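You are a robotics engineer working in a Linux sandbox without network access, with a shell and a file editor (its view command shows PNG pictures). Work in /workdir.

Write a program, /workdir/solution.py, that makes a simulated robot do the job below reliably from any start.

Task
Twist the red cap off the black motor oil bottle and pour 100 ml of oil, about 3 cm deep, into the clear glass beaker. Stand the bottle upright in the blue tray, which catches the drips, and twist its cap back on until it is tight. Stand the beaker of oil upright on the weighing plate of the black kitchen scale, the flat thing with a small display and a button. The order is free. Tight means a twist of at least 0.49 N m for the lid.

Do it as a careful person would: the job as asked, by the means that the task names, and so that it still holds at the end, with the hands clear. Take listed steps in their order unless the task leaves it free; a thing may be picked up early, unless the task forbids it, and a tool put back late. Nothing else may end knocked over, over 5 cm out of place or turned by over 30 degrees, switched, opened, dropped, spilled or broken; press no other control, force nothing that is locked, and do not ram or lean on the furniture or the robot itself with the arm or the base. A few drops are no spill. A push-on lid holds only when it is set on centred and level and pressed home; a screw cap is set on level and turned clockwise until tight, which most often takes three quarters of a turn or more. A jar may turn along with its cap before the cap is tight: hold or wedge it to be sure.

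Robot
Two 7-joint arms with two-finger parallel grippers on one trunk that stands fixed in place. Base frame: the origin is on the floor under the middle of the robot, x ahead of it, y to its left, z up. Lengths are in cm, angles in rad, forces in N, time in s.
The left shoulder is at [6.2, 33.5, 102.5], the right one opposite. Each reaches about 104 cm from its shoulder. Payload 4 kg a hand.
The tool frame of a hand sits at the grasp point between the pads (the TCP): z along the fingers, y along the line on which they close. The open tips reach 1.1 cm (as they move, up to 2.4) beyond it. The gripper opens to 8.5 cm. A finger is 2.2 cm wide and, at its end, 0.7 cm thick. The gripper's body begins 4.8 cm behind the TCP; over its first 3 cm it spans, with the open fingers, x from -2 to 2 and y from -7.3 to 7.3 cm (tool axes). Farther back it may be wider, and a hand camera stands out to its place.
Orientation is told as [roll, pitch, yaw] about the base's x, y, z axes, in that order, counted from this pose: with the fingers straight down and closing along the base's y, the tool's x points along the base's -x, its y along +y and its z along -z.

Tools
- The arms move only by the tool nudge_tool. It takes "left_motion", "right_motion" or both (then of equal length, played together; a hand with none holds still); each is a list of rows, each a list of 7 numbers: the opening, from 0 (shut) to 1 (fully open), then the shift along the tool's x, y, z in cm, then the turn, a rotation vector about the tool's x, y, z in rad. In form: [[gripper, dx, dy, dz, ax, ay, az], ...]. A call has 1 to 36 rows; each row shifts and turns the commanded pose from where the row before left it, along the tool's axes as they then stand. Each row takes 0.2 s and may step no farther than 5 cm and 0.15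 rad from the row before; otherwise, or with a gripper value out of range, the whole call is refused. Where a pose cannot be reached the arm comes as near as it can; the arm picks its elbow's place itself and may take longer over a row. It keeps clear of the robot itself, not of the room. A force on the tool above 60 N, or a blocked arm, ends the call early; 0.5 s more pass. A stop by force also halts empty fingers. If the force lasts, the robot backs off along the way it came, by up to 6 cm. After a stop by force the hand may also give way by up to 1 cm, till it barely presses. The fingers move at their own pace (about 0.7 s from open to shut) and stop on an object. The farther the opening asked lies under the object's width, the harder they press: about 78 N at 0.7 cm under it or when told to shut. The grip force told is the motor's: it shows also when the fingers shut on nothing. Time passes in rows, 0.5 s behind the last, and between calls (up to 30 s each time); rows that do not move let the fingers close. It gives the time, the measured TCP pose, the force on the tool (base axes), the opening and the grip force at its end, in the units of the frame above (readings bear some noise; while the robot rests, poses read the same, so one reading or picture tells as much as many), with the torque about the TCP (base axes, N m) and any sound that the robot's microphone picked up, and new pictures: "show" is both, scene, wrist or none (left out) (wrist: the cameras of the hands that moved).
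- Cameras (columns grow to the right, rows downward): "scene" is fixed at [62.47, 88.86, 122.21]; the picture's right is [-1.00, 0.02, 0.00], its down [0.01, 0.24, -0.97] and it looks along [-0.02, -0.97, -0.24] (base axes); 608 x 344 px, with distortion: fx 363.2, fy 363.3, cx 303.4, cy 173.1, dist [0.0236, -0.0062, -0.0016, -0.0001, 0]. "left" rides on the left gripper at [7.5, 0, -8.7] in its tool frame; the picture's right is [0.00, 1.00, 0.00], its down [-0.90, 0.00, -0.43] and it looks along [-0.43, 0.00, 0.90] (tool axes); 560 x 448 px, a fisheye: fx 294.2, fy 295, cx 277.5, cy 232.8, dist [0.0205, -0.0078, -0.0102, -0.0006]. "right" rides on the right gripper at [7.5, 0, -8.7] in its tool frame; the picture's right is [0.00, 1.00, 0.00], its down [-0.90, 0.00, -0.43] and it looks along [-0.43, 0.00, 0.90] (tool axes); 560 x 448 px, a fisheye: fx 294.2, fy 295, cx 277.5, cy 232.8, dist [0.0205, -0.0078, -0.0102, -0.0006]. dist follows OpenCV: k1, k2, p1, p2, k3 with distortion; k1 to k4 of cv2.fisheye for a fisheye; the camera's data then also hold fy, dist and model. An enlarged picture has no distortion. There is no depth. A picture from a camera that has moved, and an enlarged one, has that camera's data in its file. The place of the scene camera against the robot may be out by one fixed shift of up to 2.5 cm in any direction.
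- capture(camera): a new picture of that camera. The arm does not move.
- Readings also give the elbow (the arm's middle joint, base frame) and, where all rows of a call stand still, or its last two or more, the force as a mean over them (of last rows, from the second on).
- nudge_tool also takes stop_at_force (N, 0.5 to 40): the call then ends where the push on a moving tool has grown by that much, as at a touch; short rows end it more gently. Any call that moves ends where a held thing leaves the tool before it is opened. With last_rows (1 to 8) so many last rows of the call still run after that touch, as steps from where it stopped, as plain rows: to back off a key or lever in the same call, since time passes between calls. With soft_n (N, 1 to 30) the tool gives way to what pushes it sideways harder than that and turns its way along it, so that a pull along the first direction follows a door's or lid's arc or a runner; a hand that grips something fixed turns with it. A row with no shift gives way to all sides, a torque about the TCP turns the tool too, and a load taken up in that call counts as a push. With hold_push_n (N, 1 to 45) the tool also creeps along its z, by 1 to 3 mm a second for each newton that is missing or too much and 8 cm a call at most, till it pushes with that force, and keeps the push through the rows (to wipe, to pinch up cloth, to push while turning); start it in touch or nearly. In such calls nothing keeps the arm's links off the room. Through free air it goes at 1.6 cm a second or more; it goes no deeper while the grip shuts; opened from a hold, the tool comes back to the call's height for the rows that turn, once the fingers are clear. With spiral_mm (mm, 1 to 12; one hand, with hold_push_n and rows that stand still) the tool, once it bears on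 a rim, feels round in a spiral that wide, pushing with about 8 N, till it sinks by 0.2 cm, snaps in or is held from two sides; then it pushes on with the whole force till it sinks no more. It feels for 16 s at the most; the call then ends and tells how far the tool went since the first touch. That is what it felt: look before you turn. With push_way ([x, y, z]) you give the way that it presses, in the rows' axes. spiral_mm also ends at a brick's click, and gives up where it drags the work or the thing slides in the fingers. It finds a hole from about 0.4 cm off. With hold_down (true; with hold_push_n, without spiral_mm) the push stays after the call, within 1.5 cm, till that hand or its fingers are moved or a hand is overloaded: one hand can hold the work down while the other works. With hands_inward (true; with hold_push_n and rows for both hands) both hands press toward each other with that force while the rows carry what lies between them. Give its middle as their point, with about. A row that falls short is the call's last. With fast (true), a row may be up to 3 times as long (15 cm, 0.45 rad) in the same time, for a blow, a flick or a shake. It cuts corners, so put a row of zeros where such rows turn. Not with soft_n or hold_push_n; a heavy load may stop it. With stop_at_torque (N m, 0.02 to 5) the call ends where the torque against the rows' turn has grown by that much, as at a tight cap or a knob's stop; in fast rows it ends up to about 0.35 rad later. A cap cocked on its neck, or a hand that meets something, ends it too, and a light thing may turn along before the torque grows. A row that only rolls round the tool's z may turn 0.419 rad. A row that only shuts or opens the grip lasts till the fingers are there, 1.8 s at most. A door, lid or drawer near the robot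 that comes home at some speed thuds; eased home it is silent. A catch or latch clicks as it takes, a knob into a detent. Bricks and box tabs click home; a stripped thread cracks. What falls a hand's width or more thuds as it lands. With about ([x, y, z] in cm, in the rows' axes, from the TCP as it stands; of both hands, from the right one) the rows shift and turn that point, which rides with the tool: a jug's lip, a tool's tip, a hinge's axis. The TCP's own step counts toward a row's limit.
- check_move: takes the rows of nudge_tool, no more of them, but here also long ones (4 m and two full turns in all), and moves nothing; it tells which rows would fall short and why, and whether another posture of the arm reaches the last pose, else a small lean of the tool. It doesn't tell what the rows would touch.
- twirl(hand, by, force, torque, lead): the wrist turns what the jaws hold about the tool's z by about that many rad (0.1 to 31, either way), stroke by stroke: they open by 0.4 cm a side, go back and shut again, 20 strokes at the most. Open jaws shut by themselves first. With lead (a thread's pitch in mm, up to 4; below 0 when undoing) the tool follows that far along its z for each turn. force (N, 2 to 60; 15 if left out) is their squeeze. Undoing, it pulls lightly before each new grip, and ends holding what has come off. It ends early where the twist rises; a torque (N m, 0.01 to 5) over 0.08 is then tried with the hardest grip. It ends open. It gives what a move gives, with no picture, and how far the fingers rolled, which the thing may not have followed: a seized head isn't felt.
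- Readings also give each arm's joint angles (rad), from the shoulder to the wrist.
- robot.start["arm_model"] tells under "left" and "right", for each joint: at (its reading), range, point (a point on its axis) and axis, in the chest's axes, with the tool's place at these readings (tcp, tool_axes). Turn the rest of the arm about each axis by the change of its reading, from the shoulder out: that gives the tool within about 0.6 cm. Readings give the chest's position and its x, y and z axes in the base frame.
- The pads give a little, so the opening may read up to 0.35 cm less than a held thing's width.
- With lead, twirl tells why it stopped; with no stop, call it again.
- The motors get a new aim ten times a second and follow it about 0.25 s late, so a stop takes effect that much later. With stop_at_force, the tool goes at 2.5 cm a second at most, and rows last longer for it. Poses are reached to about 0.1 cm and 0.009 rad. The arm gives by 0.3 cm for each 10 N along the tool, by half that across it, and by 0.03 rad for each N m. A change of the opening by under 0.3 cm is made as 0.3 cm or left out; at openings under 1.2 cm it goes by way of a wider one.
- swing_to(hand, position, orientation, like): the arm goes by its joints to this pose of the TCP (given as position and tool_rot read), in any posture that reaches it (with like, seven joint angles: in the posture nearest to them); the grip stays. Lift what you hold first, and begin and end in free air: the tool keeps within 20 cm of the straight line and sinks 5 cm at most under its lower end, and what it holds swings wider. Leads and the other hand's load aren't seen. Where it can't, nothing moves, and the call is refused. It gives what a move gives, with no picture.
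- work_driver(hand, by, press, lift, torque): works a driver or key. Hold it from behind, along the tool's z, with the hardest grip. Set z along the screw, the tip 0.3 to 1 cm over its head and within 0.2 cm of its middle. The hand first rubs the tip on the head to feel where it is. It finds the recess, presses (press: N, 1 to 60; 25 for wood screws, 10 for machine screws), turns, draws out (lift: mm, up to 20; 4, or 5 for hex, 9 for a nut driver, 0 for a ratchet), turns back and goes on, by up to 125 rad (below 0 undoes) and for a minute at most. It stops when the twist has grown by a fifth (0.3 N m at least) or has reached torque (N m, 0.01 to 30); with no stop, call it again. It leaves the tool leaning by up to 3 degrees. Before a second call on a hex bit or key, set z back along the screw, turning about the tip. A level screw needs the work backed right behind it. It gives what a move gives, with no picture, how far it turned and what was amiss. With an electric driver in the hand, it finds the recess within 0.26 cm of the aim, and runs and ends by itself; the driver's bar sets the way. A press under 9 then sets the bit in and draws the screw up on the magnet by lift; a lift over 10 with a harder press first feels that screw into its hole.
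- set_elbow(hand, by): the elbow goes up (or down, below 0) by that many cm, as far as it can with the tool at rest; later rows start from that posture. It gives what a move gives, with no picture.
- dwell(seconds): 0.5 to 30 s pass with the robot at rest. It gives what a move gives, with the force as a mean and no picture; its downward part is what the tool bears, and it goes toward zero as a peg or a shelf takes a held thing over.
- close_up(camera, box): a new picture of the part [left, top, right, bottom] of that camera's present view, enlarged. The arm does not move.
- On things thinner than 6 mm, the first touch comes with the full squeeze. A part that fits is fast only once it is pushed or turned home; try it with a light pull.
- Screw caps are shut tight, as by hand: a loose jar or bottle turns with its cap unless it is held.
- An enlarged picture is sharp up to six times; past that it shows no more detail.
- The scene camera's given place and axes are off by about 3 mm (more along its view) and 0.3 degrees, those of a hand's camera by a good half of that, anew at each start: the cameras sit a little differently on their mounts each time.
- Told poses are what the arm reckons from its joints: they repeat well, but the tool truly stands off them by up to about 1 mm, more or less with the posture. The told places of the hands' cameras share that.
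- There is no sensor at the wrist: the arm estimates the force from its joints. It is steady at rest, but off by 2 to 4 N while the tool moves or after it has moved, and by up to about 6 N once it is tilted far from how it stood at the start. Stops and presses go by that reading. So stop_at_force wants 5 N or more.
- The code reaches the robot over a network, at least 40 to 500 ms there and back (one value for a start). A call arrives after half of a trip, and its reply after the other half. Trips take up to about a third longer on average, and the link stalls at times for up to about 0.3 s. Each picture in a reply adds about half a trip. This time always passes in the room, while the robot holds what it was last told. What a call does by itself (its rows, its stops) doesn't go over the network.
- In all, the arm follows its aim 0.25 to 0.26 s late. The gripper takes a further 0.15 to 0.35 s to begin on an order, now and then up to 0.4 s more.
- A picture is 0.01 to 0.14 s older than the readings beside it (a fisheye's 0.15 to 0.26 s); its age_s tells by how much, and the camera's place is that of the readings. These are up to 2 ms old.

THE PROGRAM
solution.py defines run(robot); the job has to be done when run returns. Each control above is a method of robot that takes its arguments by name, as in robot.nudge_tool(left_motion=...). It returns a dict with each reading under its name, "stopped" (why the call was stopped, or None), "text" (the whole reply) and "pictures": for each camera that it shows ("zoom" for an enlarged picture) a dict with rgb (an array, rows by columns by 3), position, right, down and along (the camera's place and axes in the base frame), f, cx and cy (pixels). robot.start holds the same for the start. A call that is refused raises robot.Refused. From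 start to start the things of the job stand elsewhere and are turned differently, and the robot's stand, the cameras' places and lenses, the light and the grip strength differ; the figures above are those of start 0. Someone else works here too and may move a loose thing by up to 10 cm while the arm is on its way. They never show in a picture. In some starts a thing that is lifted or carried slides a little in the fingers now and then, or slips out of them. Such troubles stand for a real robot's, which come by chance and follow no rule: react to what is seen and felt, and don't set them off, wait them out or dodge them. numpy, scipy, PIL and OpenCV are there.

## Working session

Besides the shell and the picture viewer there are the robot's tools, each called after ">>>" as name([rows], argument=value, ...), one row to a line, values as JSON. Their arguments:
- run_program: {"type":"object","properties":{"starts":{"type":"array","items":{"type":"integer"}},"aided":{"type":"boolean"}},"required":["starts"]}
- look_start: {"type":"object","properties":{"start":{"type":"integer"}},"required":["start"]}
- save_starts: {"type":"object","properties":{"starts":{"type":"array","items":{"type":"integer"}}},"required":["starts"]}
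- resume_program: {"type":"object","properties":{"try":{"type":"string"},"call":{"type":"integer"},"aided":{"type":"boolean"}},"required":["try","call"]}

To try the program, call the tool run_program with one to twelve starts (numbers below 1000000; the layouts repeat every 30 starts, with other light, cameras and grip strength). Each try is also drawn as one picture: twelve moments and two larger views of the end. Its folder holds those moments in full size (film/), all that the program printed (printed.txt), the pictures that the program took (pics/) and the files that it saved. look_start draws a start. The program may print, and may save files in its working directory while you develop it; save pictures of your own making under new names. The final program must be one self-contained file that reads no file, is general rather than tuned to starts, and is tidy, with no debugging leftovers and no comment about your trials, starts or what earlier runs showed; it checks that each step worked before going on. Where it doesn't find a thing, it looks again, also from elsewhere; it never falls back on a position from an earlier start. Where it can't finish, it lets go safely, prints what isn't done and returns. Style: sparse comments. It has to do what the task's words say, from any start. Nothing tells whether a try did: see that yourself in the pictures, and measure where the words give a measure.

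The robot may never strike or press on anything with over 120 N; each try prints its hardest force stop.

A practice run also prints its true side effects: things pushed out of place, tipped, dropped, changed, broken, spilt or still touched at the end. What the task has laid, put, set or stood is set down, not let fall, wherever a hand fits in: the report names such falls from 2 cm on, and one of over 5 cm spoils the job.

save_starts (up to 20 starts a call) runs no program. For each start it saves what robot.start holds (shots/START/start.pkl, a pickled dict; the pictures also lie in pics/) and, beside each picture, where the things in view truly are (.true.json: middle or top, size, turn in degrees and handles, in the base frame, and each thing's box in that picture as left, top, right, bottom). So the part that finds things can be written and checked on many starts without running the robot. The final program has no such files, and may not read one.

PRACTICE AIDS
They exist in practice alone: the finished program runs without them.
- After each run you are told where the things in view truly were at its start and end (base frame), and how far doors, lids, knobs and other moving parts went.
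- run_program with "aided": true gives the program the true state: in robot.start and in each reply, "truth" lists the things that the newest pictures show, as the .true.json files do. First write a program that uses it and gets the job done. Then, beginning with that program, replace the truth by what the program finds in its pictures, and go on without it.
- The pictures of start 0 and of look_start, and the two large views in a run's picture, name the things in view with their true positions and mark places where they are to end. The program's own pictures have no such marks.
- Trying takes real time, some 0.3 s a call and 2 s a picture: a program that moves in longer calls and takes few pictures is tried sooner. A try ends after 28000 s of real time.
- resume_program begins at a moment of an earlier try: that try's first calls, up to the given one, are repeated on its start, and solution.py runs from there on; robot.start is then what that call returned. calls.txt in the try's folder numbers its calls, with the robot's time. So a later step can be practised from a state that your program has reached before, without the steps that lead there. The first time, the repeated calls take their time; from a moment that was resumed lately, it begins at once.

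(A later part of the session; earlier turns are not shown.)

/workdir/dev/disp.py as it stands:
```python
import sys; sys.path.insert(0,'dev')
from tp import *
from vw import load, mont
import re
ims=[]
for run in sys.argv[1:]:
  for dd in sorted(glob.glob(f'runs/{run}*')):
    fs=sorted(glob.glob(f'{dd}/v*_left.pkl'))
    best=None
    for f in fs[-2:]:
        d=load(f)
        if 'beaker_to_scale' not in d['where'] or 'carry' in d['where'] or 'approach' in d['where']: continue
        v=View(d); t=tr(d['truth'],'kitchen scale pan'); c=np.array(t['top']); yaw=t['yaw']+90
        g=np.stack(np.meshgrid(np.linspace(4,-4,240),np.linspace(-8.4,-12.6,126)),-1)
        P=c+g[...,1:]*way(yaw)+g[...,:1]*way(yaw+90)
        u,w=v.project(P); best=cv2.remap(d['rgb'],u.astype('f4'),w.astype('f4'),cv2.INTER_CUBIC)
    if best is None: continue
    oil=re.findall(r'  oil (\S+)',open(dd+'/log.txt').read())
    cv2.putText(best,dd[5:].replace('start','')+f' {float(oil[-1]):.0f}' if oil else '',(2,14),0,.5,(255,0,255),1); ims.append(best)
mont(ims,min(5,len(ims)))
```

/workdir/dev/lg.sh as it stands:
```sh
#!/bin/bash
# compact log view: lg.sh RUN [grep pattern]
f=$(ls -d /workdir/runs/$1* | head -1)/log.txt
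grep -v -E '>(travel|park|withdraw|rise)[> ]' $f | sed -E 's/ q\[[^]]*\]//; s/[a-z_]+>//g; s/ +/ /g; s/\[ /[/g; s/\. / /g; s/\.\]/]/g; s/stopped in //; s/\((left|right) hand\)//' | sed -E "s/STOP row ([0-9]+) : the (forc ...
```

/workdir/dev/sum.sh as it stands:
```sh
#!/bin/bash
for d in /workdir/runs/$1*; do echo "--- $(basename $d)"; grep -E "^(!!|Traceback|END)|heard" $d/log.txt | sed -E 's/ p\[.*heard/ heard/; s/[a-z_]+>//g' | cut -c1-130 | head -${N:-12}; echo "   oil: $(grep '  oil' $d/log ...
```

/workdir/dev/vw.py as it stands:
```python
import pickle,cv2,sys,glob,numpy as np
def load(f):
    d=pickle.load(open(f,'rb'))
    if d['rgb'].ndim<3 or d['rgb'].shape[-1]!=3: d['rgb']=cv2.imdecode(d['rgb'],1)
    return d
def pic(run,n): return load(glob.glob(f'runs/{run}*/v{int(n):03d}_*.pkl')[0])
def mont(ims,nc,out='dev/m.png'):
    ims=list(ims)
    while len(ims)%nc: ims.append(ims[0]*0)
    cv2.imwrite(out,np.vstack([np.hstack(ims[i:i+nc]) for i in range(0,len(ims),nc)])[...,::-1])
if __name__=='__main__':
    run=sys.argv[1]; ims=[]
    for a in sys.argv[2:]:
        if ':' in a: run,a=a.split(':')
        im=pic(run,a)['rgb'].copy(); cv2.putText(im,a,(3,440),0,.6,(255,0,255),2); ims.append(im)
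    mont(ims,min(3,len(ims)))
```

```bash
cd /workdir && W=140 dev/lg.sh 029_start62 | sed -n '/== bottle_to_tray/,$p' | grep -v -E "^#[0-9]+ (check|look (left|right) (survey|approach) *$)" | cut -c1-140 | head -120
```

```text
== bottle_to_tray after call 280
 find bottle [59.8 0.18] yaw 56 err [0 0.08] -1.4
 find tray [64.92 -22.61] yaw 170 err [-0.08 0.19] -0.0
 find beaker [57.8 13.45] yaw 0 err [0.1 0.15]
 find bottle [59.81 0.07] yaw 57 err [0.01 -0.03] -0.3
#292 t=459.4 R move n1 p[56.59 -2.9 113.08] w7.55 F[-2 -0 -1] T[0.04 -0.18 -0.33]
#293 t=465.0 R touch n24 p[59.49 -0.22 107.34] w7.55 F[-1 0 -1] T[-0.11 -0.26 -0.34]
#294 t=466.9 R open n1 p[59.47 -0.21 107.35] w3.96 F[-2 0 -1] T[-0.06 -0.34 -0.35]
#295 look right carry cap tool[-0.06 -0.01 0.87] tilt 0 yaw 31.0
 cap_in_hand [59.89 -0.02 106.75] err [0.09 -0.12 0.15]
 find tray [64.92 -22.61] yaw 170 err [-0.08 0.19] -0.0
#296 t=471.0 R carry n12 p[61.02 -6.68 110.2 ] w3.96 F[-1 2 -10] T[-0.25 -0.28 -0.29]
#297 look right carry cap tool[-0.11 -0.02 0.9 ] tilt 0 yaw 11.0
 cap_in_hand [61.48 -6.64 109.61] err [0.08 -0.14 0.21]
 find tray [64.92 -22.61] yaw 170 err [-0.08 0.19] -0.0
#298 t=474.9 R carry n11 p[62.45 -13.09 112.42] w3.96 F[-2 3 -9] T[-0.56 -0.31 -0.45]
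#299 look right carry cap tool[-0.1 0.03 0.93] tilt 0 yaw -9.0
 cap_in_hand [62.94 -13.27 111.83] err [0.04 -0.17 0.23]
 find tray [64.92 -22.61] yaw 170 err [-0.08 0.19] -0.0
!! INJECT ['bottle_to_tray', 'route', 3, 'before', 'drop', 'right', 4]
#300 t=477.4 R _fault n1 p[62.41 -13.22 112.47] w8.47 F[-2 1 -1] T[-0.24 -0.45 -0.24]
#301 t=478.8 R _fault n2 p[62.43 -13.24 116.44] w8.47 F[-1 1 -2] T[-0.2 -0.31 -0.21]
#302 t=480.8 R _fault n1 p[62.42 -13.22 116.42] w0.00 F[-0 0 -2] T[-0.19 -0.29 -0.21]
#303 t=483.9 R carry n11 p[63.91 -19.65 116.46] w0.00 F[-2 2 -1] T[-0.42 -0.22 -0.35]
!! FAILED something slipped out of the right hand
== bottle_to_tray after call 305
!! MOVED bolt tray [65 -22.8 85.2] [65 -25 85.2]
 find bottle [61.55 -12.54] yaw 21 err [-0.05 0.06] 1.5
 find tray [65.01 -24.81] yaw -3 err [0.01 0.19] 0.2
 find beaker [57.8 13.45] yaw 0 err [0.1 0.15]
 find bottle [61.59 -12.66] yaw 20 err [-0.01 -0.06] 0.3
#314 t=499.7 R move n1 p[57.5 -14.26 113.06] w7.51 F[-0 1 -1] T[-0.22 -0.06 -0.23]
#315 t=505.4 R touch n24 p[61.27 -12.78 107.34] w7.51 F[-2 1 -1] T[-0.27 -0.29 -0.16]
#316 t=507.3 R open n1 p[61.3 -12.75 107.34] w3.89 F[-1 2 -0] T[-0.31 -0.23 -0.2 ]
#317 look right carry cap tool[-0.15 -0.03 0.8 ] tilt 0 yaw -6.0
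 cap_in_hand [61.65 -12.74 106.75] err [0.05 -0.14 0.15]
 find tray [65.01 -24.81] yaw -3 err [0.01 0.19] 0.2
#318 t=510.9 R carry n19 p[61.47 -13.33 112.61] w0.00 F[-1 2 -0] T[-0.48 -0.14 -0.39] STOP row 10 : the held thing left the tool
!! FAILED something slipped out of the right hand
== bottle_to_tray after call 321
 find bottle [61.72 -13.09] yaw 21 err [-0.08 0.01] 1.1
 find tray [65.04 -24.81] yaw -3 err [0.04 0.19] 0.1
 find beaker [57.8 13.45] yaw 0 err [0.1 0.15]
 find bottle [61.76 -13.21] yaw 20 err [-0.04 -0.11] -0.2
#330 t=527.6 R move n1 p[57.67 -14.69 113.04] w7.51 F[-2 0 -0] T[-0.12 -0.24 -0.27]
#331 t=533.3 R touch n24 p[61.34 -13.36 107.36] w7.51 F[-2 0 -0] T[-0.15 -0.34 -0.29]
#332 t=535.8 R open n1 p[61.32 -13.33 107.36] w3.89 F[-2 1 -0] T[-0.17 -0.36 -0.3 ]
#333 look right carry cap tool[-0.03 0.05 0.91] tilt 0 yaw -7.0
 cap_in_hand [61.79 -13.27 106.77] err [-0.01 -0.07 0.17]
 find tray [65.04 -24.81] yaw -3 err [0.04 0.19] 0.1
#334 t=541.3 R carry n19 p[63.45 -20.85 112.48] w3.89 F[-1 2 -8] T[-0.21 -0.02 -0.41]
#335 look right carry cap tool[-0.05 0.1 1.03] tilt 0 yaw -22.0
 cap_in_hand [63.98 -21.03 111.89] err [-0.02 -0.13 0.29]
 find tray [65.04 -24.81] yaw -3 err [0.04 0.19] 0.1
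#336 t=544.1 R carry n6 p[64.63 -24.59 112.37] w3.89 F[-2 2 -9] T[-0.24 -0.27 -0.38]
#337 look right carry cap tool[-0.05 0.09 0.9 ] tilt 0 yaw -29.0
 cap_in_hand [65.06 -24.83 111.87] err [-0.04 -0.13 0.27]
 find tray [65.04 -24.81] yaw -3 err [0.04 0.19] 0.1
#338 t=546.5 R move n4 p[64.58 -24.67 109.45] w3.89 F[-0 1 -8] T[-0.25 -0.15 -0.09]
#339 t=549.2 R touch n12 p[64.61 -24.63 107.77] w3.89 F[-2 2 -6] T[-0.25 -0.31 -0.13] STOP 9 force
 find bottle [65.27 -24.69] yaw -3 err [0.17 0.01] 0.1
 find tray [65.05 -24.87] yaw -3 err [0.05 0.13] 0.2
 find beaker [57.8 13.45] yaw 0 err [0.1 0.15]
== beaker_to_scale after call 345
 find beaker [57.8 13.45] yaw 0 err [0.1 0.15]
 find scale [60.79 29.22] yaw 1 err [-0.01 0.25] 0.7
 find beaker [57.8 13.3] yaw 0 err [0.1 0 ]
#352 t=566.7 L move n1 p[54.09 14.87 98.04] w8.47 F[2 0 0] T[0.02 0.14 -0.23]
#353 t=572.4 L touch n24 p[57.68 13.13 92.29] w8.47 F[2 0 1] T[0.09 0.19 -0.17]
#354 t=574.0 L open n1 p[57.71 13.18 92.34] w6.96 F[2 0 1] T[0.08 0.12 -0.14]
#355 look left carry beaker tool[-1.45 0.08 2.09] tilt 0 yaw 1.0
 find_oil [57.84 13.07 85.42] [0.14 -0.03 0.32]
 find scale [60.79 29.22] yaw 1 err [-0.01 0.25] 0.7
#356 t=577.3 L carry n6 p[58.76 16.8 95.21] w6.88 F[1 -0 -2] T[0.11 -0.04 -0.13]
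#357 look left carry beaker tool[-2.54 0.15 3.97] tilt 1 yaw -2.0
 find_oil [59.01 16.53 86.01] [0.11 -0.07 0.21]
 find scale [60.79 29.22] yaw 1 err [-0.01 0.25] 0.7
!! FAILED the beaker has slid in the left hand
#358 t=579.6 L move n3 p[58.8 14.79 95.26] w6.88 F[2 1 -2] T[-0.13 0.17 -0.36]
#359 t=581.6 L touch n7 p[58.73 14.7 94.48] w6.88 F[1 2 -2] T[-0.12 0.14 -0.28] STOP 6 force
== beaker_to_scale after call 362
 find beaker [58.95 14.75] yaw 0 err [0.05 0.15]
 find scale [60.71 29.21] yaw 1 err [-0.09 0.23] 0.7
 find beaker [58.95 14.6 ] yaw 0 err [0.05 0 ]
#372 t=600.0 L move n1 p[55.11 15.93 98.04] w8.51 F[1 0 -0] T[0.04 -0.04 -0.23]
#373 t=605.7 L touch n24 p[58.9 14.62 92.33] w8.51 F[1 0 -0] T[-0.01 0.02 -0.29]
#374 t=607.8 L open n1 p[58.88 14.63 92.31] w6.85 F[1 0 -0] T[0.04 -0.01 -0.21]
#375 look left carry beaker tool[-1.48 0.02 2.15] tilt 0 yaw -2.0
 find_oil [59.06 14.48 85.36] [0.16 -0.12 0.36]
 find scale [60.71 29.21] yaw 1 err [-0.09 0.23] 0.7
!! INJECT ['beaker_to_scale', 'route', 2, 'before', 'drop', 'left', 6]
#376 t=610.1 L _fault n1 p[58.88 14.63 92.31] w8.51 F[1 0 0] T[0.05 0 -0.22]
#377 t=611.4 L _fault n2 p[58.87 14.68 98.37] w8.51 F[2 -0 -0] T[0.2 0.1 -0.31]
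#378 t=612.9 L _fault n1 p[58.87 14.65 98.34] w6.62 F[2 -0 0] T[0.16 0.1 -0.32]
#379 t=615.2 L carry n7 p[59.53 17.41 101.25] w6.62 F[2 1 -1] T[-0.08 -0.02 -0.25]
#380 look left carry
 find_oil [59.07 14.59 85.49] [0.17 -0.01 0.49]
 find scale [60.71 29.21] yaw 1 err [-0.09 0.23] 0.7
!! FAILED the beaker has slid in the left hand
#381 t=617.3 L move n2 p[59.48 16.4 101.67] w6.62 F[2 0 0] T[-0.08 0.18 -0.3 ]
#382 t=619.7 L touch n7 p[59.51 16.42 99.59] w6.62 F[2 -0 1] T[0.16 0.19 -0.09]
== beaker_to_scale after call 385
 find beaker [58.9 14.55] yaw 0 err [0 -0.05]
 find scale [60.87 29.24] yaw 1 err [0.07 0.26] 0.6
 find beaker [58.95 14.55] yaw 0 err [0.05 -0.05]
#395 t=637.3 L move n1 p[55.12 15.94 98.03] w8.51 F[2 0 1] T[-0.03 0.21 -0.23]
#396 t=643.0 L touch n24 p[58.91 14.56 92.33] w8.51 F[1 0 0] T[-0.09 -0.03 -0.2 ]
#397 t=644.4 L open n1 p[58.91 14.58 92.34] w6.85 F[1 0 0] T[-0.09 -0.06 -0.22]
#398 look left carry beaker tool[-1.51 0.09 2.17] tilt 0 yaw -3.0
 find_oil [59.05 14.48 85.37] [0.15 -0.02 0.37]
 find scale [60.87 29.24] yaw 1 err [0.07 0.26] 0.6
#399 t=647.4 L carry n6 p[59.59 17.39 95.25] w6.85 F[2 -0 -2] T[0.01 0.23 -0.3 ]
#400 look left carry beaker tool[-1.57 0.12 2.14] tilt 0 yaw 1.0
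 find_oil [59.67 17.24 88.08] [0.17 -0.06 0.18]
 find scale [60.87 29.24] yaw 1 err [0.07 0.26] 0.6
#401 t=649.8 L carry n4 p[60.3 20.08 95.37] w6.85 F[2 -1 -2] T[0.12 0.13 -0.23]
#402 look left carry beaker tool[-1.53 0.09 2.07] tilt 1 yaw 3.0
 find_oil [60.41 19.96 88.19] [0.21 -0.04 0.09]
 find scale [60.87 29.24] yaw 1 err [0.07 0.26] 0.6
#403 t=652.8 L carry n7 p[61.45 25.21 95.53] w6.85 F[0 1 -1] T[-0.12 -0.03 -0.26]
```

>>> run_program(starts=[63,64,65,66,67,68,69,70,71,72,73,74], aided=true)

```text
start 63: the program ran to its end; ended at 518 s after 397 calls; force stops 0; side effects: none; picture: runs/030_start63/film.png
truly, at the start (base frame, cm): motor oil bottle middle [66.2, -14.5, 96.1], turned 14.0 degrees; lab beaker middle [69.4, -1.6, 89.7], turned 108.0 degrees; bolt tray top [54.0, -37.0, 85.2], turned -44.0 degrees; kitchen scale pan top [72.1, 24.0, 86.8], turned -90.0 degrees; lid middle [66.2, -14.5, 106.5], turned 14.0 degrees; kitchen scale tare button middle [61.7, 18.5, 86.9], slid to -0.0 (shut 0.0, open 0.2); blue bolt tray middle [54.0, -37.0, 87.0], turned -44.0 degrees
truly, at the end (base frame, cm): motor oil bottle middle [54.1, -36.9, 96.5], turned 137.0 degrees; lab beaker middle [72.4, 24.3, 91.5], turned 127.0 degrees; bolt tray top [54.0, -37.0, 85.2], turned -44.0 degrees; kitchen scale pan top [72.1, 24.0, 86.8], turned -90.0 degrees; lid middle [54.1, -36.9, 106.9], turned 124.0 degrees
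truly, parts that move: kitchen scale tare button slides from 0 (shut) to 2 (open) mm: -0 at the start, -0 to -0 on the way, -0 at the end; vice jaw slides from 0 (shut) to 80 (open) mm: 0 at the start, 0 to 0 on the way, 0 at the end; vice screw bar turns from 0 (shut) to 200 (open) degrees: 0 at the start, 0 to 0 on the way, 0 at the end

start 64: the program ran to its end; ended at 511 s after 323 calls; force stops 0; side effects: none; picture: runs/030_start64/film.png
truly, at the start (base frame, cm): motor oil bottle middle [54.4, -14.0, 96.1], turned 92.0 degrees; lab beaker middle [70.0, 6.5, 89.7], turned 120.0 degrees; bolt tray top [54.1, -31.7, 85.2], turned 12.0 degrees; kitchen scale pan top [76.8, 26.9, 86.8], turned -90.0 degrees; lid middle [54.4, -14.0, 106.5], turned 92.0 degrees; blue bolt tray middle [54.1, -31.7, 87.0], turned 12.0 degrees
truly, at the end (base frame, cm): motor oil bottle middle [53.7, -31.8, 96.5], turned 12.0 degrees; lab beaker middle [76.6, 27.0, 91.5], turned 137.0 degrees; bolt tray top [54.1, -31.7, 85.2], turned 12.0 degrees; kitchen scale pan top [76.8, 26.9, 86.8], turned -90.0 degrees; lid middle [53.7, -31.8, 106.9], turned -12.0 degrees
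truly, parts that move: kitchen scale tare button slides from 0 (shut) to 2 (open) mm: -0 at the start, -0 to -0 on the way, -0 at the end; vice jaw slides from 0 (shut) to 80 (open) mm: 0 at the start, 0 to 0 on the way, 0 at the end; vice screw bar turns from 0 (shut) to 200 (open) degrees: 0 at the start, 0 to 0 on the way, 0 at the end

start 65: the program ran to its end; ended at 447 s after 380 calls; force stops 0; side effects: none; picture: runs/030_start65/film.png
truly, at the start (base frame, cm): motor oil bottle middle [51.6, -12.4, 96.1], turned -129.0 degrees; lab beaker middle [52.9, 4.2, 89.7], turned 9.0 degrees; bolt tray top [59.0, -37.4, 85.2], turned -165.0 degrees; kitchen scale pan top [60.4, 24.0, 86.8], turned -90.0 degrees; lid middle [51.6, -12.4, 106.5], turned -129.0 degrees; kitchen scale tare button middle [50.0, 18.5, 86.9], slid to -0.0 (shut 0.0, open 0.2); kitchen scale middle [58.6, 24.0, 85.9], turned -90.0 degrees
truly, at the end (base frame, cm): motor oil bottle middle [58.9, -37.3, 96.5], turned -164.0 degrees; lab beaker middle [60.2, 24.2, 91.5], turned 36.0 degrees; bolt tray top [59.0, -37.4, 85.2], turned -165.0 degrees; kitchen scale pan top [60.4, 24.0, 86.8], turned -90.0 degrees; lid middle [58.9, -37.3, 106.9], turned -180.0 degrees
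truly, parts that move: kitchen scale tare button slides from 0 (shut) to 2 (open) mm: -0 at the start, -0 to -0 on the way, -0 at the end; vice jaw slides from 0 (shut) to 80 (open) mm: 0 at the start, 0 to 0 on the way, 0 at the end; vice screw bar turns from 0 (shut) to 200 (open) degrees: 0 at the start, 0 to 0 on the way, 0 at the end

start 66: the program ran to its end; ended at 415 s after 338 calls; force stops 0; side effects: none; picture: runs/030_start66/film.png
truly, at the start (base frame, cm): motor oil bottle middle [74.9, -5.6, 96.1], turned 49.0 degrees; lab beaker middle [71.0, 16.3, 89.7], turned 121.0 degrees; bolt tray top [63.2, -29.3, 85.2], turned 68.0 degrees; kitchen scale pan top [67.1, 34.0, 86.8], turned -90.0 degrees; kitchen scale tare button middle [56.7, 28.5, 86.9], slid to -0.0 (shut 0.0, open 0.2); lid middle [74.9, -5.6, 106.5], turned 49.0 degrees
truly, at the end (base frame, cm): motor oil bottle middle [63.6, -29.4, 96.5], turned 68.0 degrees; lab beaker middle [67.4, 34.3, 91.5], turned 136.0 degrees; bolt tray top [63.2, -29.3, 85.2], turned 68.0 degrees; kitchen scale pan top [67.1, 34.0, 86.8], turned -90.0 degrees; lid middle [63.6, -29.4, 106.9], turned 57.0 degrees
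truly, parts that move: kitchen scale tare button slides from 0 (shut) to 2 (open) mm: -0 at the start, -0 to -0 on the way, -0 at the end; vice jaw slides from 0 (shut) to 80 (open) mm: 0 at the start, 0 to 0 on the way, 0 at the end; vice screw bar turns from 0 (shut) to 200 (open) degrees: 0 at the start, 0 to 0 on the way, 0 at the end

start 67: the program ran to its end; ended at 467 s after 344 calls; force stops 0; side effects: none; picture: runs/030_start67/film.png
truly, at the start (base frame, cm): motor oil bottle middle [68.9, -2.4, 96.1], turned -85.0 degrees; lab beaker middle [60.2, 12.6, 89.7], turned -16.0 degrees; bolt tray top [67.0, -32.7, 85.2], turned 49.0 degrees; kitchen scale pan top [76.5, 29.0, 86.8], turned -90.0 degrees; lid middle [68.9, -2.4, 106.5], turned -85.0 degrees
truly, at the end (base frame, cm): motor oil bottle middle [67.3, -32.8, 96.5], turned -129.0 degrees; lab beaker middle [76.6, 29.1, 91.5], turned 3.0 degrees; bolt tray top [67.0, -32.7, 85.2], turned 49.0 degrees; kitchen scale pan top [76.5, 29.0, 86.8], turned -90.0 degrees; lid middle [67.3, -32.8, 106.9], turned -161.0 degrees
truly, parts that move: kitchen scale tare button slides from 0 (shut) to 2 (open) mm: -0 at the start, -0 to -0 on the way, -0 at the end; vice jaw slides from 0 (shut) to 80 (open) mm: 0 at the start, 0 to 0 on the way, 0 at the end; vice screw bar turns from 0 (shut) to 200 (open) degrees: 0 at the start, 0 to 0 on the way, 0 at the end

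start 68: the program ran to its end; ended at 570 s after 328 calls; force stops 0; side effects: none; picture: runs/030_start68/film.png
truly, at the start (base frame, cm): motor oil bottle middle [55.1, -11.5, 96.1], turned -77.0 degrees; lab beaker middle [58.4, 18.5, 89.7], turned -92.0 degrees; bolt tray top [63.7, -32.2, 85.2], turned 87.0 degrees; kitchen scale pan top [72.0, 34.0, 86.8], turned -90.0 degrees; lid middle [55.1, -11.5, 106.5], turned -77.0 degrees; kitchen scale tare button middle [61.6, 28.5, 86.9], slid to -0.0 (shut 0.0, open 0.2)
truly, at the end (base frame, cm): motor oil bottle middle [64.1, -32.3, 96.5], turned 86.0 degrees; lab beaker middle [71.7, 34.1, 91.5], turned -69.0 degrees; bolt tray top [63.7, -32.2, 85.2], turned 87.0 degrees; kitchen scale pan top [72.0, 34.0, 86.8], turned -90.0 degrees; lid middle [64.1, -32.3, 106.9], turned 72.0 degrees
truly, parts that move: kitchen scale tare button slides from 0 (shut) to 2 (open) mm: -0 at the start, -0 to -0 on the way, -0 at the end; vice jaw slides from 0 (shut) to 80 (open) mm: 0 at the start, 0 to 0 on the way, 0 at the end; vice screw bar turns from 0 (shut) to 200 (open) degrees: 0 at the start, 0 to 0 on the way, 0 at the end

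start 69: the program ran to its end; ended at 430 s after 341 calls; force stops 0; side effects: none; picture: runs/030_start69/film.png
truly, at the start (base frame, cm): motor oil bottle middle [56.9, -2.5, 96.1], turned 92.0 degrees; lab beaker middle [65.5, 11.6, 89.7], turned -46.0 degrees; bolt tray top [60.1, -40.7, 85.2], turned 135.0 degrees; kitchen scale pan top [73.1, 29.0, 86.8], turned -90.0 degrees; lid middle [56.9, -2.5, 106.5], turned 92.0 degrees; kitchen scale tare button middle [62.7, 23.5, 86.9], slid to -0.0 (shut 0.0, open 0.2)
truly, at the end (base frame, cm): motor oil bottle middle [60.6, -40.8, 96.5], turned 136.0 degrees; lab beaker middle [73.0, 29.3, 91.5], turned -30.0 degrees; bolt tray top [60.1, -40.7, 85.2], turned 135.0 degrees; kitchen scale pan top [73.1, 29.0, 86.8], turned -90.0 degrees; lid middle [60.6, -40.7, 106.9], turned 97.0 degrees
truly, parts that move: kitchen scale tare button slides from 0 (shut) to 2 (open) mm: -0 at the start, -0 to -0 on the way, -0 at the end; vice jaw slides from 0 (shut) to 80 (open) mm: 0 at the start, 0 to 0 on the way, 0 at the end; vice screw bar turns from 0 (shut) to 200 (open) degrees: 0 at the start, 0 to 0 on the way, 0 at the end

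start 70: the program ran to its end; ended at 497 s after 312 calls; force stops 0; side effects: none; picture: runs/030_start70/film.png
truly, at the start (base frame, cm): motor oil bottle middle [59.3, -15.0, 96.1], turned 114.0 degrees; lab beaker middle [61.8, 15.1, 89.7], turned 119.0 degrees; bolt tray top [48.0, -34.8, 85.2], turned 74.0 degrees; kitchen scale pan top [59.0, 34.0, 86.8], turned -90.0 degrees; kitchen scale tare button middle [48.6, 28.5, 86.9], slid to -0.0 (shut 0.0, open 0.2); lid middle [59.3, -15.0, 106.5], turned 114.0 degrees; blue bolt tray middle [48.0, -34.8, 87.0], turned 74.0 degrees
truly, at the end (base frame, cm): motor oil bottle middle [47.9, -34.2, 96.5], turned -105.0 degrees; lab beaker middle [59.1, 34.6, 91.5], turned 139.0 degrees; kitchen scale pan top [59.0, 34.0, 86.8], turned -90.0 degrees; lid middle [47.9, -34.2, 106.9], turned -120.0 degrees
truly, parts that move: kitchen scale tare button slides from 0 (shut) to 2 (open) mm: -0 at the start, -0 to -0 on the way, -0 at the end; vice jaw slides from 0 (shut) to 80 (open) mm: 0 at the start, 0 to 0 on the way, 0 at the end; vice screw bar turns from 0 (shut) to 200 (open) degrees: 0 at the start, 0 to 0 on the way, 0 at the end

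start 71: the program ran to its end; ended at 459 s after 331 calls; force stops 0; side effects: none; picture: runs/030_start71/film.png
truly, at the start (base frame, cm): motor oil bottle middle [50.4, -5.7, 96.1], turned -96.0 degrees; lab beaker middle [48.9, 23.3, 89.7], turned -93.0 degrees; bolt tray top [62.1, -41.8, 85.2], turned 150.0 degrees; kitchen scale pan top [67.5, 29.0, 86.8], turned -90.0 degrees; lid middle [50.4, -5.7, 106.5], turned -96.0 degrees; kitchen scale tare button middle [57.1, 23.5, 86.9], slid to -0.0 (shut 0.0, open 0.2)
truly, at the end (base frame, cm): motor oil bottle middle [62.2, -41.6, 96.5], turned 149.0 degrees; lab beaker middle [67.5, 29.2, 91.5], turned -63.0 degrees; bolt tray top [62.1, -41.8, 85.2], turned 150.0 degrees; kitchen scale pan top [67.5, 29.0, 86.8], turned -90.0 degrees; lid middle [62.2, -41.6, 106.9], turned 144.0 degrees
truly, parts that move: kitchen scale tare button slides from 0 (shut) to 2 (open) mm: -0 at the start, -0 to -0 on the way, -0 at the end; vice jaw slides from 0 (shut) to 80 (open) mm: 0 at the start, 0 to 0 on the way, 0 at the end; vice screw bar turns from 0 (shut) to 200 (open) degrees: 0 at the start, 0 to 0 on the way, 0 at the end

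start 72: the program ran to its end; ended at 481 s after 348 calls; force stops 0; side effects: none; picture: runs/030_start72/film.png
truly, at the start (base frame, cm): motor oil bottle middle [61.9, -14.1, 96.1], turned -25.0 degrees; lab beaker middle [66.0, 11.6, 89.7], turned 23.0 degrees; bolt tray top [53.7, -32.9, 85.2], turned -66.0 degrees; kitchen scale pan top [73.8, 29.0, 86.8], turned -90.0 degrees; lid middle [61.9, -14.1, 106.5], turned -25.0 degrees; blue bolt tray middle [53.7, -32.9, 87.0], turned -66.0 degrees; kitchen scale tare button middle [63.4, 23.5, 86.9], slid to -0.0 (shut 0.0, open 0.2)
truly, at the end (base frame, cm): motor oil bottle middle [53.6, -32.8, 96.5], turned 112.0 degrees; lab beaker middle [73.2, 29.0, 91.5], turned 40.0 degrees; kitchen scale pan top [73.8, 29.0, 86.8], turned -90.0 degrees; lid middle [53.6, -32.8, 106.9], turned 85.0 degrees
truly, parts that move: kitchen scale tare button slides from 0 (shut) to 2 (open) mm: -0 at the start, -0 to -0 on the way, -0 at the end; vice jaw slides from 0 (shut) to 80 (open) mm: 0 at the start, 0 to 0 on the way, 0 at the end; vice screw bar turns from 0 (shut) to 200 (open) degrees: 0 at the start, 0 to 0 on the way, 0 at the end

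start 73: the program ran to its end; ended at 432 s after 340 calls; force stops 0; side effects: none; picture: runs/030_start73/film.png
truly, at the start (base frame, cm): motor oil bottle middle [66.2, -12.6, 96.1], turned -13.0 degrees; lab beaker middle [65.4, 2.6, 89.7], turned -92.0 degrees; bolt tray top [55.7, -43.1, 85.2], turned 144.0 degrees; kitchen scale pan top [64.6, 29.0, 86.8], turned -90.0 degrees; lid middle [66.2, -12.6, 106.5], turned -14.0 degrees; kitchen scale tare button middle [54.2, 23.5, 86.9], slid to -0.0 (shut 0.0, open 0.2); blue bolt tray middle [55.7, -43.1, 87.0], turned 144.0 degrees
truly, at the end (base frame, cm): motor oil bottle middle [56.2, -42.9, 96.5], turned 145.0 degrees; lab beaker middle [64.8, 29.5, 91.5], turned -68.0 degrees; bolt tray top [55.7, -43.1, 85.2], turned 144.0 degrees; kitchen scale pan top [64.6, 29.0, 86.8], turned -90.0 degrees; lid middle [56.2, -42.9, 106.9], turned 113.0 degrees
truly, parts that move: kitchen scale tare button slides from 0 (shut) to 2 (open) mm: -0 at the start, -0 to -0 on the way, -0 at the end; vice jaw slides from 0 (shut) to 80 (open) mm: 0 at the start, 0 to 0 on the way, 0 at the end; vice screw bar turns from 0 (shut) to 200 (open) degrees: 0 at the start, 0 to 0 on the way, 0 at the end

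start 74: the program ran to its end; ended at 474 s after 364 calls; force stops 0; side effects: none; picture: runs/030_start74/film.png
truly, at the start (base frame, cm): motor oil bottle middle [66.0, -18.2, 96.1], turned 174.0 degrees; lab beaker middle [48.5, 13.2, 89.7], turned 27.0 degrees; bolt tray top [52.4, -45.5, 85.2], turned 91.0 degrees; kitchen scale pan top [71.8, 29.0, 86.8], turned -90.0 degrees; lid middle [66.0, -18.2, 106.5], turned 174.0 degrees; blue bolt tray middle [52.4, -45.5, 87.0], turned 91.0 degrees; kitchen scale tare button middle [61.4, 23.5, 86.9], slid to -0.0 (shut 0.0, open 0.2)
truly, at the end (base frame, cm): motor oil bottle middle [52.0, -45.4, 96.5], turned -88.0 degrees; lab beaker middle [71.8, 29.1, 91.5], turned 52.0 degrees; bolt tray top [52.4, -45.5, 85.2], turned 91.0 degrees; kitchen scale pan top [71.8, 29.0, 86.8], turned -90.0 degrees; lid middle [52.0, -45.4, 106.9], turned -50.0 degrees
truly, parts that move: kitchen scale tare button slides from 0 (shut) to 2 (open) mm: -0 at the start, -0 to -0 on the way, -0 at the end; vice jaw slides from 0 (shut) to 80 (open) mm: 0 at the start, 0 to 0 on the way, 0 at the end; vice screw bar turns from 0 (shut) to 200 (open) degrees: 0 at the start, 0 to 0 on the way, 0 at the end
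```

```bash
cd /workdir; N=30 dev/sum.sh 030; cat runs/030*/printed.txt; python3 dev/disp.py 030
```

```text
--- 030_start63
!! FAILED the bottle has slid in the right hand
!! INJECT ['open_bottle', 'lay_cap_aside', 1, 'before', 'drop', 'left', 3]
!! FAILED something slipped out of the left hand
!! FAILED the bottle has slid in the right hand
END
   oil: 36 52 54 54 61 74 84 86 86 87 89 93 95 98 106 104 
--- 030_start64
END
   oil: 20 38 45 54 68 82 89 93 95 99 104 102 
--- 030_start65
!! FAILED the bottle has slid in the right hand
!! FAILED the beaker has slid in the left hand
END
   oil: 17 18 24 32 39 49 52 55 63 74 79 80 82 83 85 89 93 94 98 102 99 
--- 030_start66
END
   oil: 15 26 32 34 38 46 56 65 69 70 73 82 88 89 90 91 95 99 101 104 101 
--- 030_start67
!! FAILED the bottle has slid in the right hand
END
   oil: 17 27 36 41 53 63 72 79 82 86 89 91 94 102 100 
--- 030_start68
!! FAILED the beaker has slid in the left hand
END
   oil: 22 36 45 59 76 91 95 99 102 101 
--- 030_start69
END
   oil: 11 31 38 38 38 43 56 68 70 79 85 89 91 93 94 96 99 106 104 
--- 030_start70
END
   oil: 22 38 44 52 65 79 86 90 93 96 101 100 
--- 030_start71
END
   oil: 9 25 32 37 43 55 68 74 77 80 87 95 98 102 98 
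--- 030_start72
END
   oil: 19 25 28 40 52 59 69 74 78 82 88 93 98 100 104 100 
--- 030_start73
END
   oil: 16 33 36 39 44 50 62 72 76 79 80 84 90 94 98 100 102 105 100 
--- 030_start74
!! FAILED the beaker has slid in the left hand
END
   oil: 36 51 51 52 59 77 87 90 91 84 92 95 98 100 102 99 
```

View /workdir/dev/m.png

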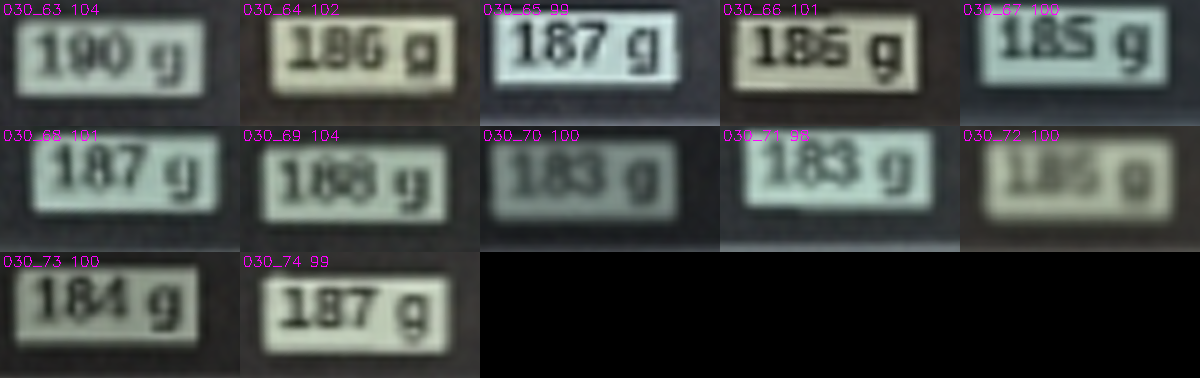

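```bash
cd /workdir && cat > dev/faults.json <<'EOF'
{"75": [["close_bottle","rise",3,"after","drop","left",2]],
 "76": [["close_bottle","rise",3,"after","drop","left",2], ["bottle_to_tray","route",4,"before","drop","right",4]],
 "77": [["pour","route",1,"before","drop","right",0.01], ["bottle_to_tray","route",3,"before","drop","right",4]],
 "78": [["bottle_to_tray","route",4,"before","drop","right",4], ["beaker_to_scale","route",3,"before","drop","left",6]]
}
EOF
```

```text
(no output)
```

>>> run_program(starts=[75,76,77,78], aided=true)

```text
start 75: the program ran to its end; ended at 481 s after 493 calls; force stops 0; side effects: oil bottle/cap on the floor; picture: runs/031_start75/film.png
truly, at the start (base frame, cm): motor oil bottle middle [62.9, -10.8, 96.1], turned 101.0 degrees; lab beaker middle [63.3, 9.2, 89.7], turned 70.0 degrees; bolt tray top [56.7, -40.3, 85.2], turned -83.0 degrees; kitchen scale pan top [76.8, 24.0, 86.8], turned -90.0 degrees; lid middle [62.9, -10.8, 106.5], turned 101.0 degrees; kitchen scale tare button middle [66.4, 18.5, 86.9], slid to -0.0 (shut 0.0, open 0.2)
truly, at the end (base frame, cm): motor oil bottle middle [58.3, -4.1, 96.1], turned 62.0 degrees; lab beaker middle [76.5, 24.2, 91.5], turned 125.0 degrees; bolt tray top [56.7, -40.3, 85.2], turned -83.0 degrees; kitchen scale pan top [76.8, 24.0, 86.8], turned -90.0 degrees
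truly, parts that move: kitchen scale tare button slides from 0 (shut) to 2 (open) mm: -0 at the start, -0 to -0 on the way, -0 at the end; vice jaw slides from 0 (shut) to 80 (open) mm: 0 at the start, 0 to 0 on the way, 0 at the end; vice screw bar turns from 0 (shut) to 200 (open) degrees: 0 at the start, 0 to 0 on the way, 0 at the end
Not done: twisting the cap on tight (the cap was not found).
Not done: standing the bottle in the tray (its cap is not tight).

start 76: the program ran to its end; ended at 528 s after 475 calls; force stops 0; side effects: none; picture: runs/031_start76/film.png
truly, at the start (base frame, cm): motor oil bottle middle [68.7, -5.6, 96.1], turned 112.0 degrees; lab beaker middle [65.1, 9.0, 89.7], turned 146.0 degrees; bolt tray top [56.5, -40.9, 85.2], turned 138.0 degrees; kitchen scale pan top [69.1, 29.0, 86.8], turned -90.0 degrees; lid middle [68.7, -5.6, 106.5], turned 112.0 degrees; kitchen scale tare button middle [58.7, 23.5, 86.9], slid to -0.0 (shut 0.0, open 0.2)
truly, at the end (base frame, cm): motor oil bottle middle [56.1, -4.1, 96.1], turned 69.0 degrees; lab beaker middle [69.4, 29.1, 91.5], turned -171.0 degrees; bolt tray top [56.5, -40.9, 85.2], turned 138.0 degrees; kitchen scale pan top [69.1, 29.0, 86.8], turned -90.0 degrees
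truly, parts that move: kitchen scale tare button slides from 0 (shut) to 2 (open) mm: -0 at the start, -0 to -0 on the way, -0 at the end; vice jaw slides from 0 (shut) to 80 (open) mm: 0 at the start, 0 to 0 on the way, 0 at the end; vice screw bar turns from 0 (shut) to 200 (open) degrees: 0 at the start, 0 to 0 on the way, 0 at the end
Not done: twisting the cap on tight (the cap was not found).
Not done: standing the bottle in the tray (its cap is not tight).

start 77: the program ran to its end; ended at 482 s after 372 calls; force stops 0; side effects: none; picture: runs/031_start77/film.png
truly, at the start (base frame, cm): motor oil bottle middle [56.4, 1.8, 96.1], turned -20.0 degrees; lab beaker middle [62.7, 12.6, 89.7], turned 8.0 degrees; bolt tray top [53.5, -36.5, 85.2], turned 78.0 degrees; kitchen scale pan top [73.7, 34.0, 86.8], turned -90.0 degrees; lid middle [56.4, 1.8, 106.5], turned -20.0 degrees
truly, at the end (base frame, cm): motor oil bottle middle [53.7, -36.7, 96.5], turned 79.0 degrees; lab beaker middle [73.2, 34.1, 91.5], turned 29.0 degrees; bolt tray top [53.5, -36.5, 85.2], turned 78.0 degrees; kitchen scale pan top [73.7, 34.0, 86.8], turned -90.0 degrees; lid middle [53.7, -36.7, 106.9], turned 55.0 degrees
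truly, parts that move: kitchen scale tare button slides from 0 (shut) to 2 (open) mm: -0 at the start, -0 to -0 on the way, -0 at the end; vice jaw slides from 0 (shut) to 80 (open) mm: 0 at the start, 0 to 0 on the way, 0 at the end; vice screw bar turns from 0 (shut) to 200 (open) degrees: 0 at the start, 0 to 0 on the way, 0 at the end

start 78: the program ran to its end; ended at 719 s after 492 calls; force stops 0; side effects: none; picture: runs/031_start78/film.png
truly, at the start (base frame, cm): motor oil bottle middle [69.4, -1.5, 96.1], turned -156.0 degrees; lab beaker middle [55.8, 14.3, 89.7], turned 34.0 degrees; bolt tray top [58.6, -23.5, 85.2], turned 59.0 degrees; kitchen scale pan top [65.5, 34.0, 86.8], turned -90.0 degrees; kitchen scale tare button middle [55.1, 28.5, 86.9], slid to -0.0 (shut 0.0, open 0.2); lid middle [69.4, -1.5, 106.5], turned -156.0 degrees; blue bolt tray middle [58.6, -23.5, 87.0], turned 59.0 degrees
truly, at the end (base frame, cm): motor oil bottle middle [58.7, -23.4, 96.5], turned -121.0 degrees; lab beaker middle [59.9, 21.6, 90.5], turned 34.0 degrees; bolt tray top [58.6, -23.5, 85.2], turned 59.0 degrees; kitchen scale pan top [65.5, 34.0, 86.8], turned -90.0 degrees; lid middle [58.7, -23.4, 106.9], turned -135.0 degrees
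truly, parts that move: kitchen scale tare button slides from 0 (shut) to 2 (open) mm: -0 at the start, -0 to -0 on the way, -0 at the end; vice jaw slides from 0 (shut) to 80 (open) mm: 0 at the start, 0 to 0 on the way, 0 at the end; vice screw bar turns from 0 (shut) to 200 (open) degrees: 0 at the start, 0 to 0 on the way, 0 at the end
Not done: standing the beaker on the scale (no way was found for the arm).
```

```bash
cd /workdir && N=16 dev/sum.sh 031; W=140 dev/lg.sh 031_start78 | sed -n '/== beaker_to_scale/,$p' | grep -v -E "^#[0-9]+ (check|look (left|right) (survey|approach) *$)" | cut -c1-140 | sed -n '12,75p'
```

```text
--- 031_start75
!! INJECT ['close_bottle', 'rise', 3, 'after', 'drop', 'left', 2]
#246 t=243.2 L _fault n1 heard: thud, thud
#247 t=244.1 L _fault n2 heard: thud
!! FAILED something slipped out of the left hand
!! FAILED the cap was not found
!! FAILED the cap was not found
!! FAILED the cap was not found
!! FAILED the cap was not found
!! FAILED the cap was not found
!! FAILED the cap was not found
!! FAILED the cap was not found
!! FAILED its cap is not tight
END
   oil: 34 49 51 51 55 58 68 80 82 79 79 84 86 87 88 89 91 96 100 102 99 
--- 031_start76
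!! INJECT ['close_bottle', 'rise', 3, 'after', 'drop', 'left', 2]
#230 t=263.7 L _fault n1 heard: thud
!! FAILED something slipped out of the left hand
!! FAILED the cap was not found
!! FAILED the cap was not found
!! FAILED the cap was not found
!! FAILED the cap was not found
!! FAILED the cap was not found
!! FAILED the cap was not found
!! FAILED the cap was not found
!! FAILED its cap is not tight
END
   oil: 12 24 30 33 39 50 63 70 70 75 84 89 91 91 94 96 100 98 
--- 031_start77
!! INJECT ['pour', 'route', 1, 'before', 'drop', 'right', 0.01]
!! FAILED the bottle has slid in the right hand
!! INJECT ['bottle_to_tray', 'route', 3, 'before', 'drop', 'right', 4]
!! FAILED something slipped out of the right hand
END
   oil: 38 52 54 58 65 72 79 84 87 90 91 94 96 102 101 
--- 031_start78
!! INJECT ['beaker_to_scale', 'route', 3, 'before', 'drop', 'left', 6]
!! FAILED the beaker has slid in the left hand
!! FAILED no way was found for the arm
!! FAILED no way was found for the arm
!! FAILED no way was found for the arm
!! FAILED no way was found for the arm
!! FAILED no way was found for the arm
!! FAILED no way was found for the arm
!! FAILED no way was found for the arm
END
   oil: 18 20 28 43 61 73 85 90 93 94 97 103 102 
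#299 look left carry beaker tool[-1.43 0.22 2.27] tilt 0 yaw 40.0
 find_oil [58.82 20.49 88.07] [0.12 0.19 0.17]
 find scale [63.8 34.27] yaw 1 err [0.1 0.3] 0.8
#300 t=487.3 L carry n4 p[59.92 23.07 95.08] w7.00 F[0 -2 -1] T[0.15 0.07 0.3 ]
#301 look left carry beaker tool[-1.44 0.15 2.26] tilt 0 yaw 43.0
 find_oil [60.05 23.09 87.39] [0.05 0.19 -0.31]
 find scale [63.8 34.27] yaw 1 err [0.1 0.3] 0.8
!! INJECT ['beaker_to_scale', 'route', 3, 'before', 'drop', 'left', 6]
#302 t=489.7 L _fault n1 p[59.92 23.07 95.1 ] w8.53 F[1 -3 1] T[0.08 0.12 0.29]
#303 t=491.1 L _fault n2 p[59.93 23.16 101.14] w8.53 F[-0 -2 -1] T[0.05 -0.02 0.15]
#304 t=492.6 L _fault n1 p[59.92 23.15 101.09] w6.63 F[-0 -2 -1] T[0.07 0.01 0.16]
#305 t=494.4 L carry n4 p[61.1 25.47 101.65] w6.63 F[-0 -3 -0] T[0.06 -0.12 0.19]
#306 look left carry
 find_oil [60.48 23.03 87.84] [0.58 1.43 2.04]
 find scale [63.8 34.27] yaw 1 err [0.1 0.3] 0.8
!! FAILED the beaker has slid in the left hand
#307 t=497.1 L move n6 p[61.12 21.51 101.57] w6.63 F[0 -2 -0] T[0.09 0.12 0.22]
#308 t=498.4 L move n2 p[61.12 21.49 100.66] w6.63 F[0 -1 -0] T[-0.09 0.08 0.24]
#309 t=501.7 L touch n12 p[61.09 21.48 97.22] w6.63 F[-0 -2 0] T[0.17 -0.02 0.29]
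== beaker_to_scale after call 312
 find beaker None
 find scale [63.77 34.23] yaw 1 err [0.07 0.27] 1.2
 find beaker None
 find beaker [91 -54.1] yaw 0 err [31.1 -75.7]
!! FAILED no way was found for the arm
== beaker_to_scale after call 340
 find beaker None
 find scale [63.85 34.22] yaw 1 err [0.15 0.25] 0.8
 find beaker None
 find beaker [91.1 -54 ] yaw 0 err [31.2 -75.6]
!! FAILED no way was found for the arm
== beaker_to_scale after call 365
 find beaker None
 find scale [63.86 34.2 ] yaw 1 err [0.16 0.24] 1.1
 find beaker None
 find beaker [91.75 -54.75] yaw 0 err [31.85 -76.35]
!! FAILED no way was found for the arm
== beaker_to_scale after call 390
 find beaker None
 find scale [63.89 34.2 ] yaw 1 err [0.19 0.24] 1.1
 find beaker None
 find beaker [91.9 -54.85] yaw 0 err [32 -76.45]
!! FAILED no way was found for the arm
== beaker_to_scale after call 415
 find beaker None
 find scale [63.93 34.22] yaw 1 err [0.23 0.25] 1.0
 find beaker None
 find beaker [92.05 -54.9 ] yaw 0 err [32.15 -76.5 ]
!! FAILED no way was found for the arm
== beaker_to_scale after call 440
 find beaker None
 find scale [63.93 34.2 ] yaw 1 err [0.23 0.22] 0.8
 find beaker None
 find beaker [91.85 -54.9 ] yaw 0 err [31.95 -76.5 ]
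!! FAILED no way was found for the arm
== beaker_to_scale after call 465
 find beaker None
 find scale [63.95 34.2 ] yaw 1 err [0.25 0.25] 1.5
 find beaker None
 find beaker [91.95 -54.85] yaw 0 err [32.05 -76.45]
!! FAILED no way was found for the arm
== clear_hands after call 490
END
```

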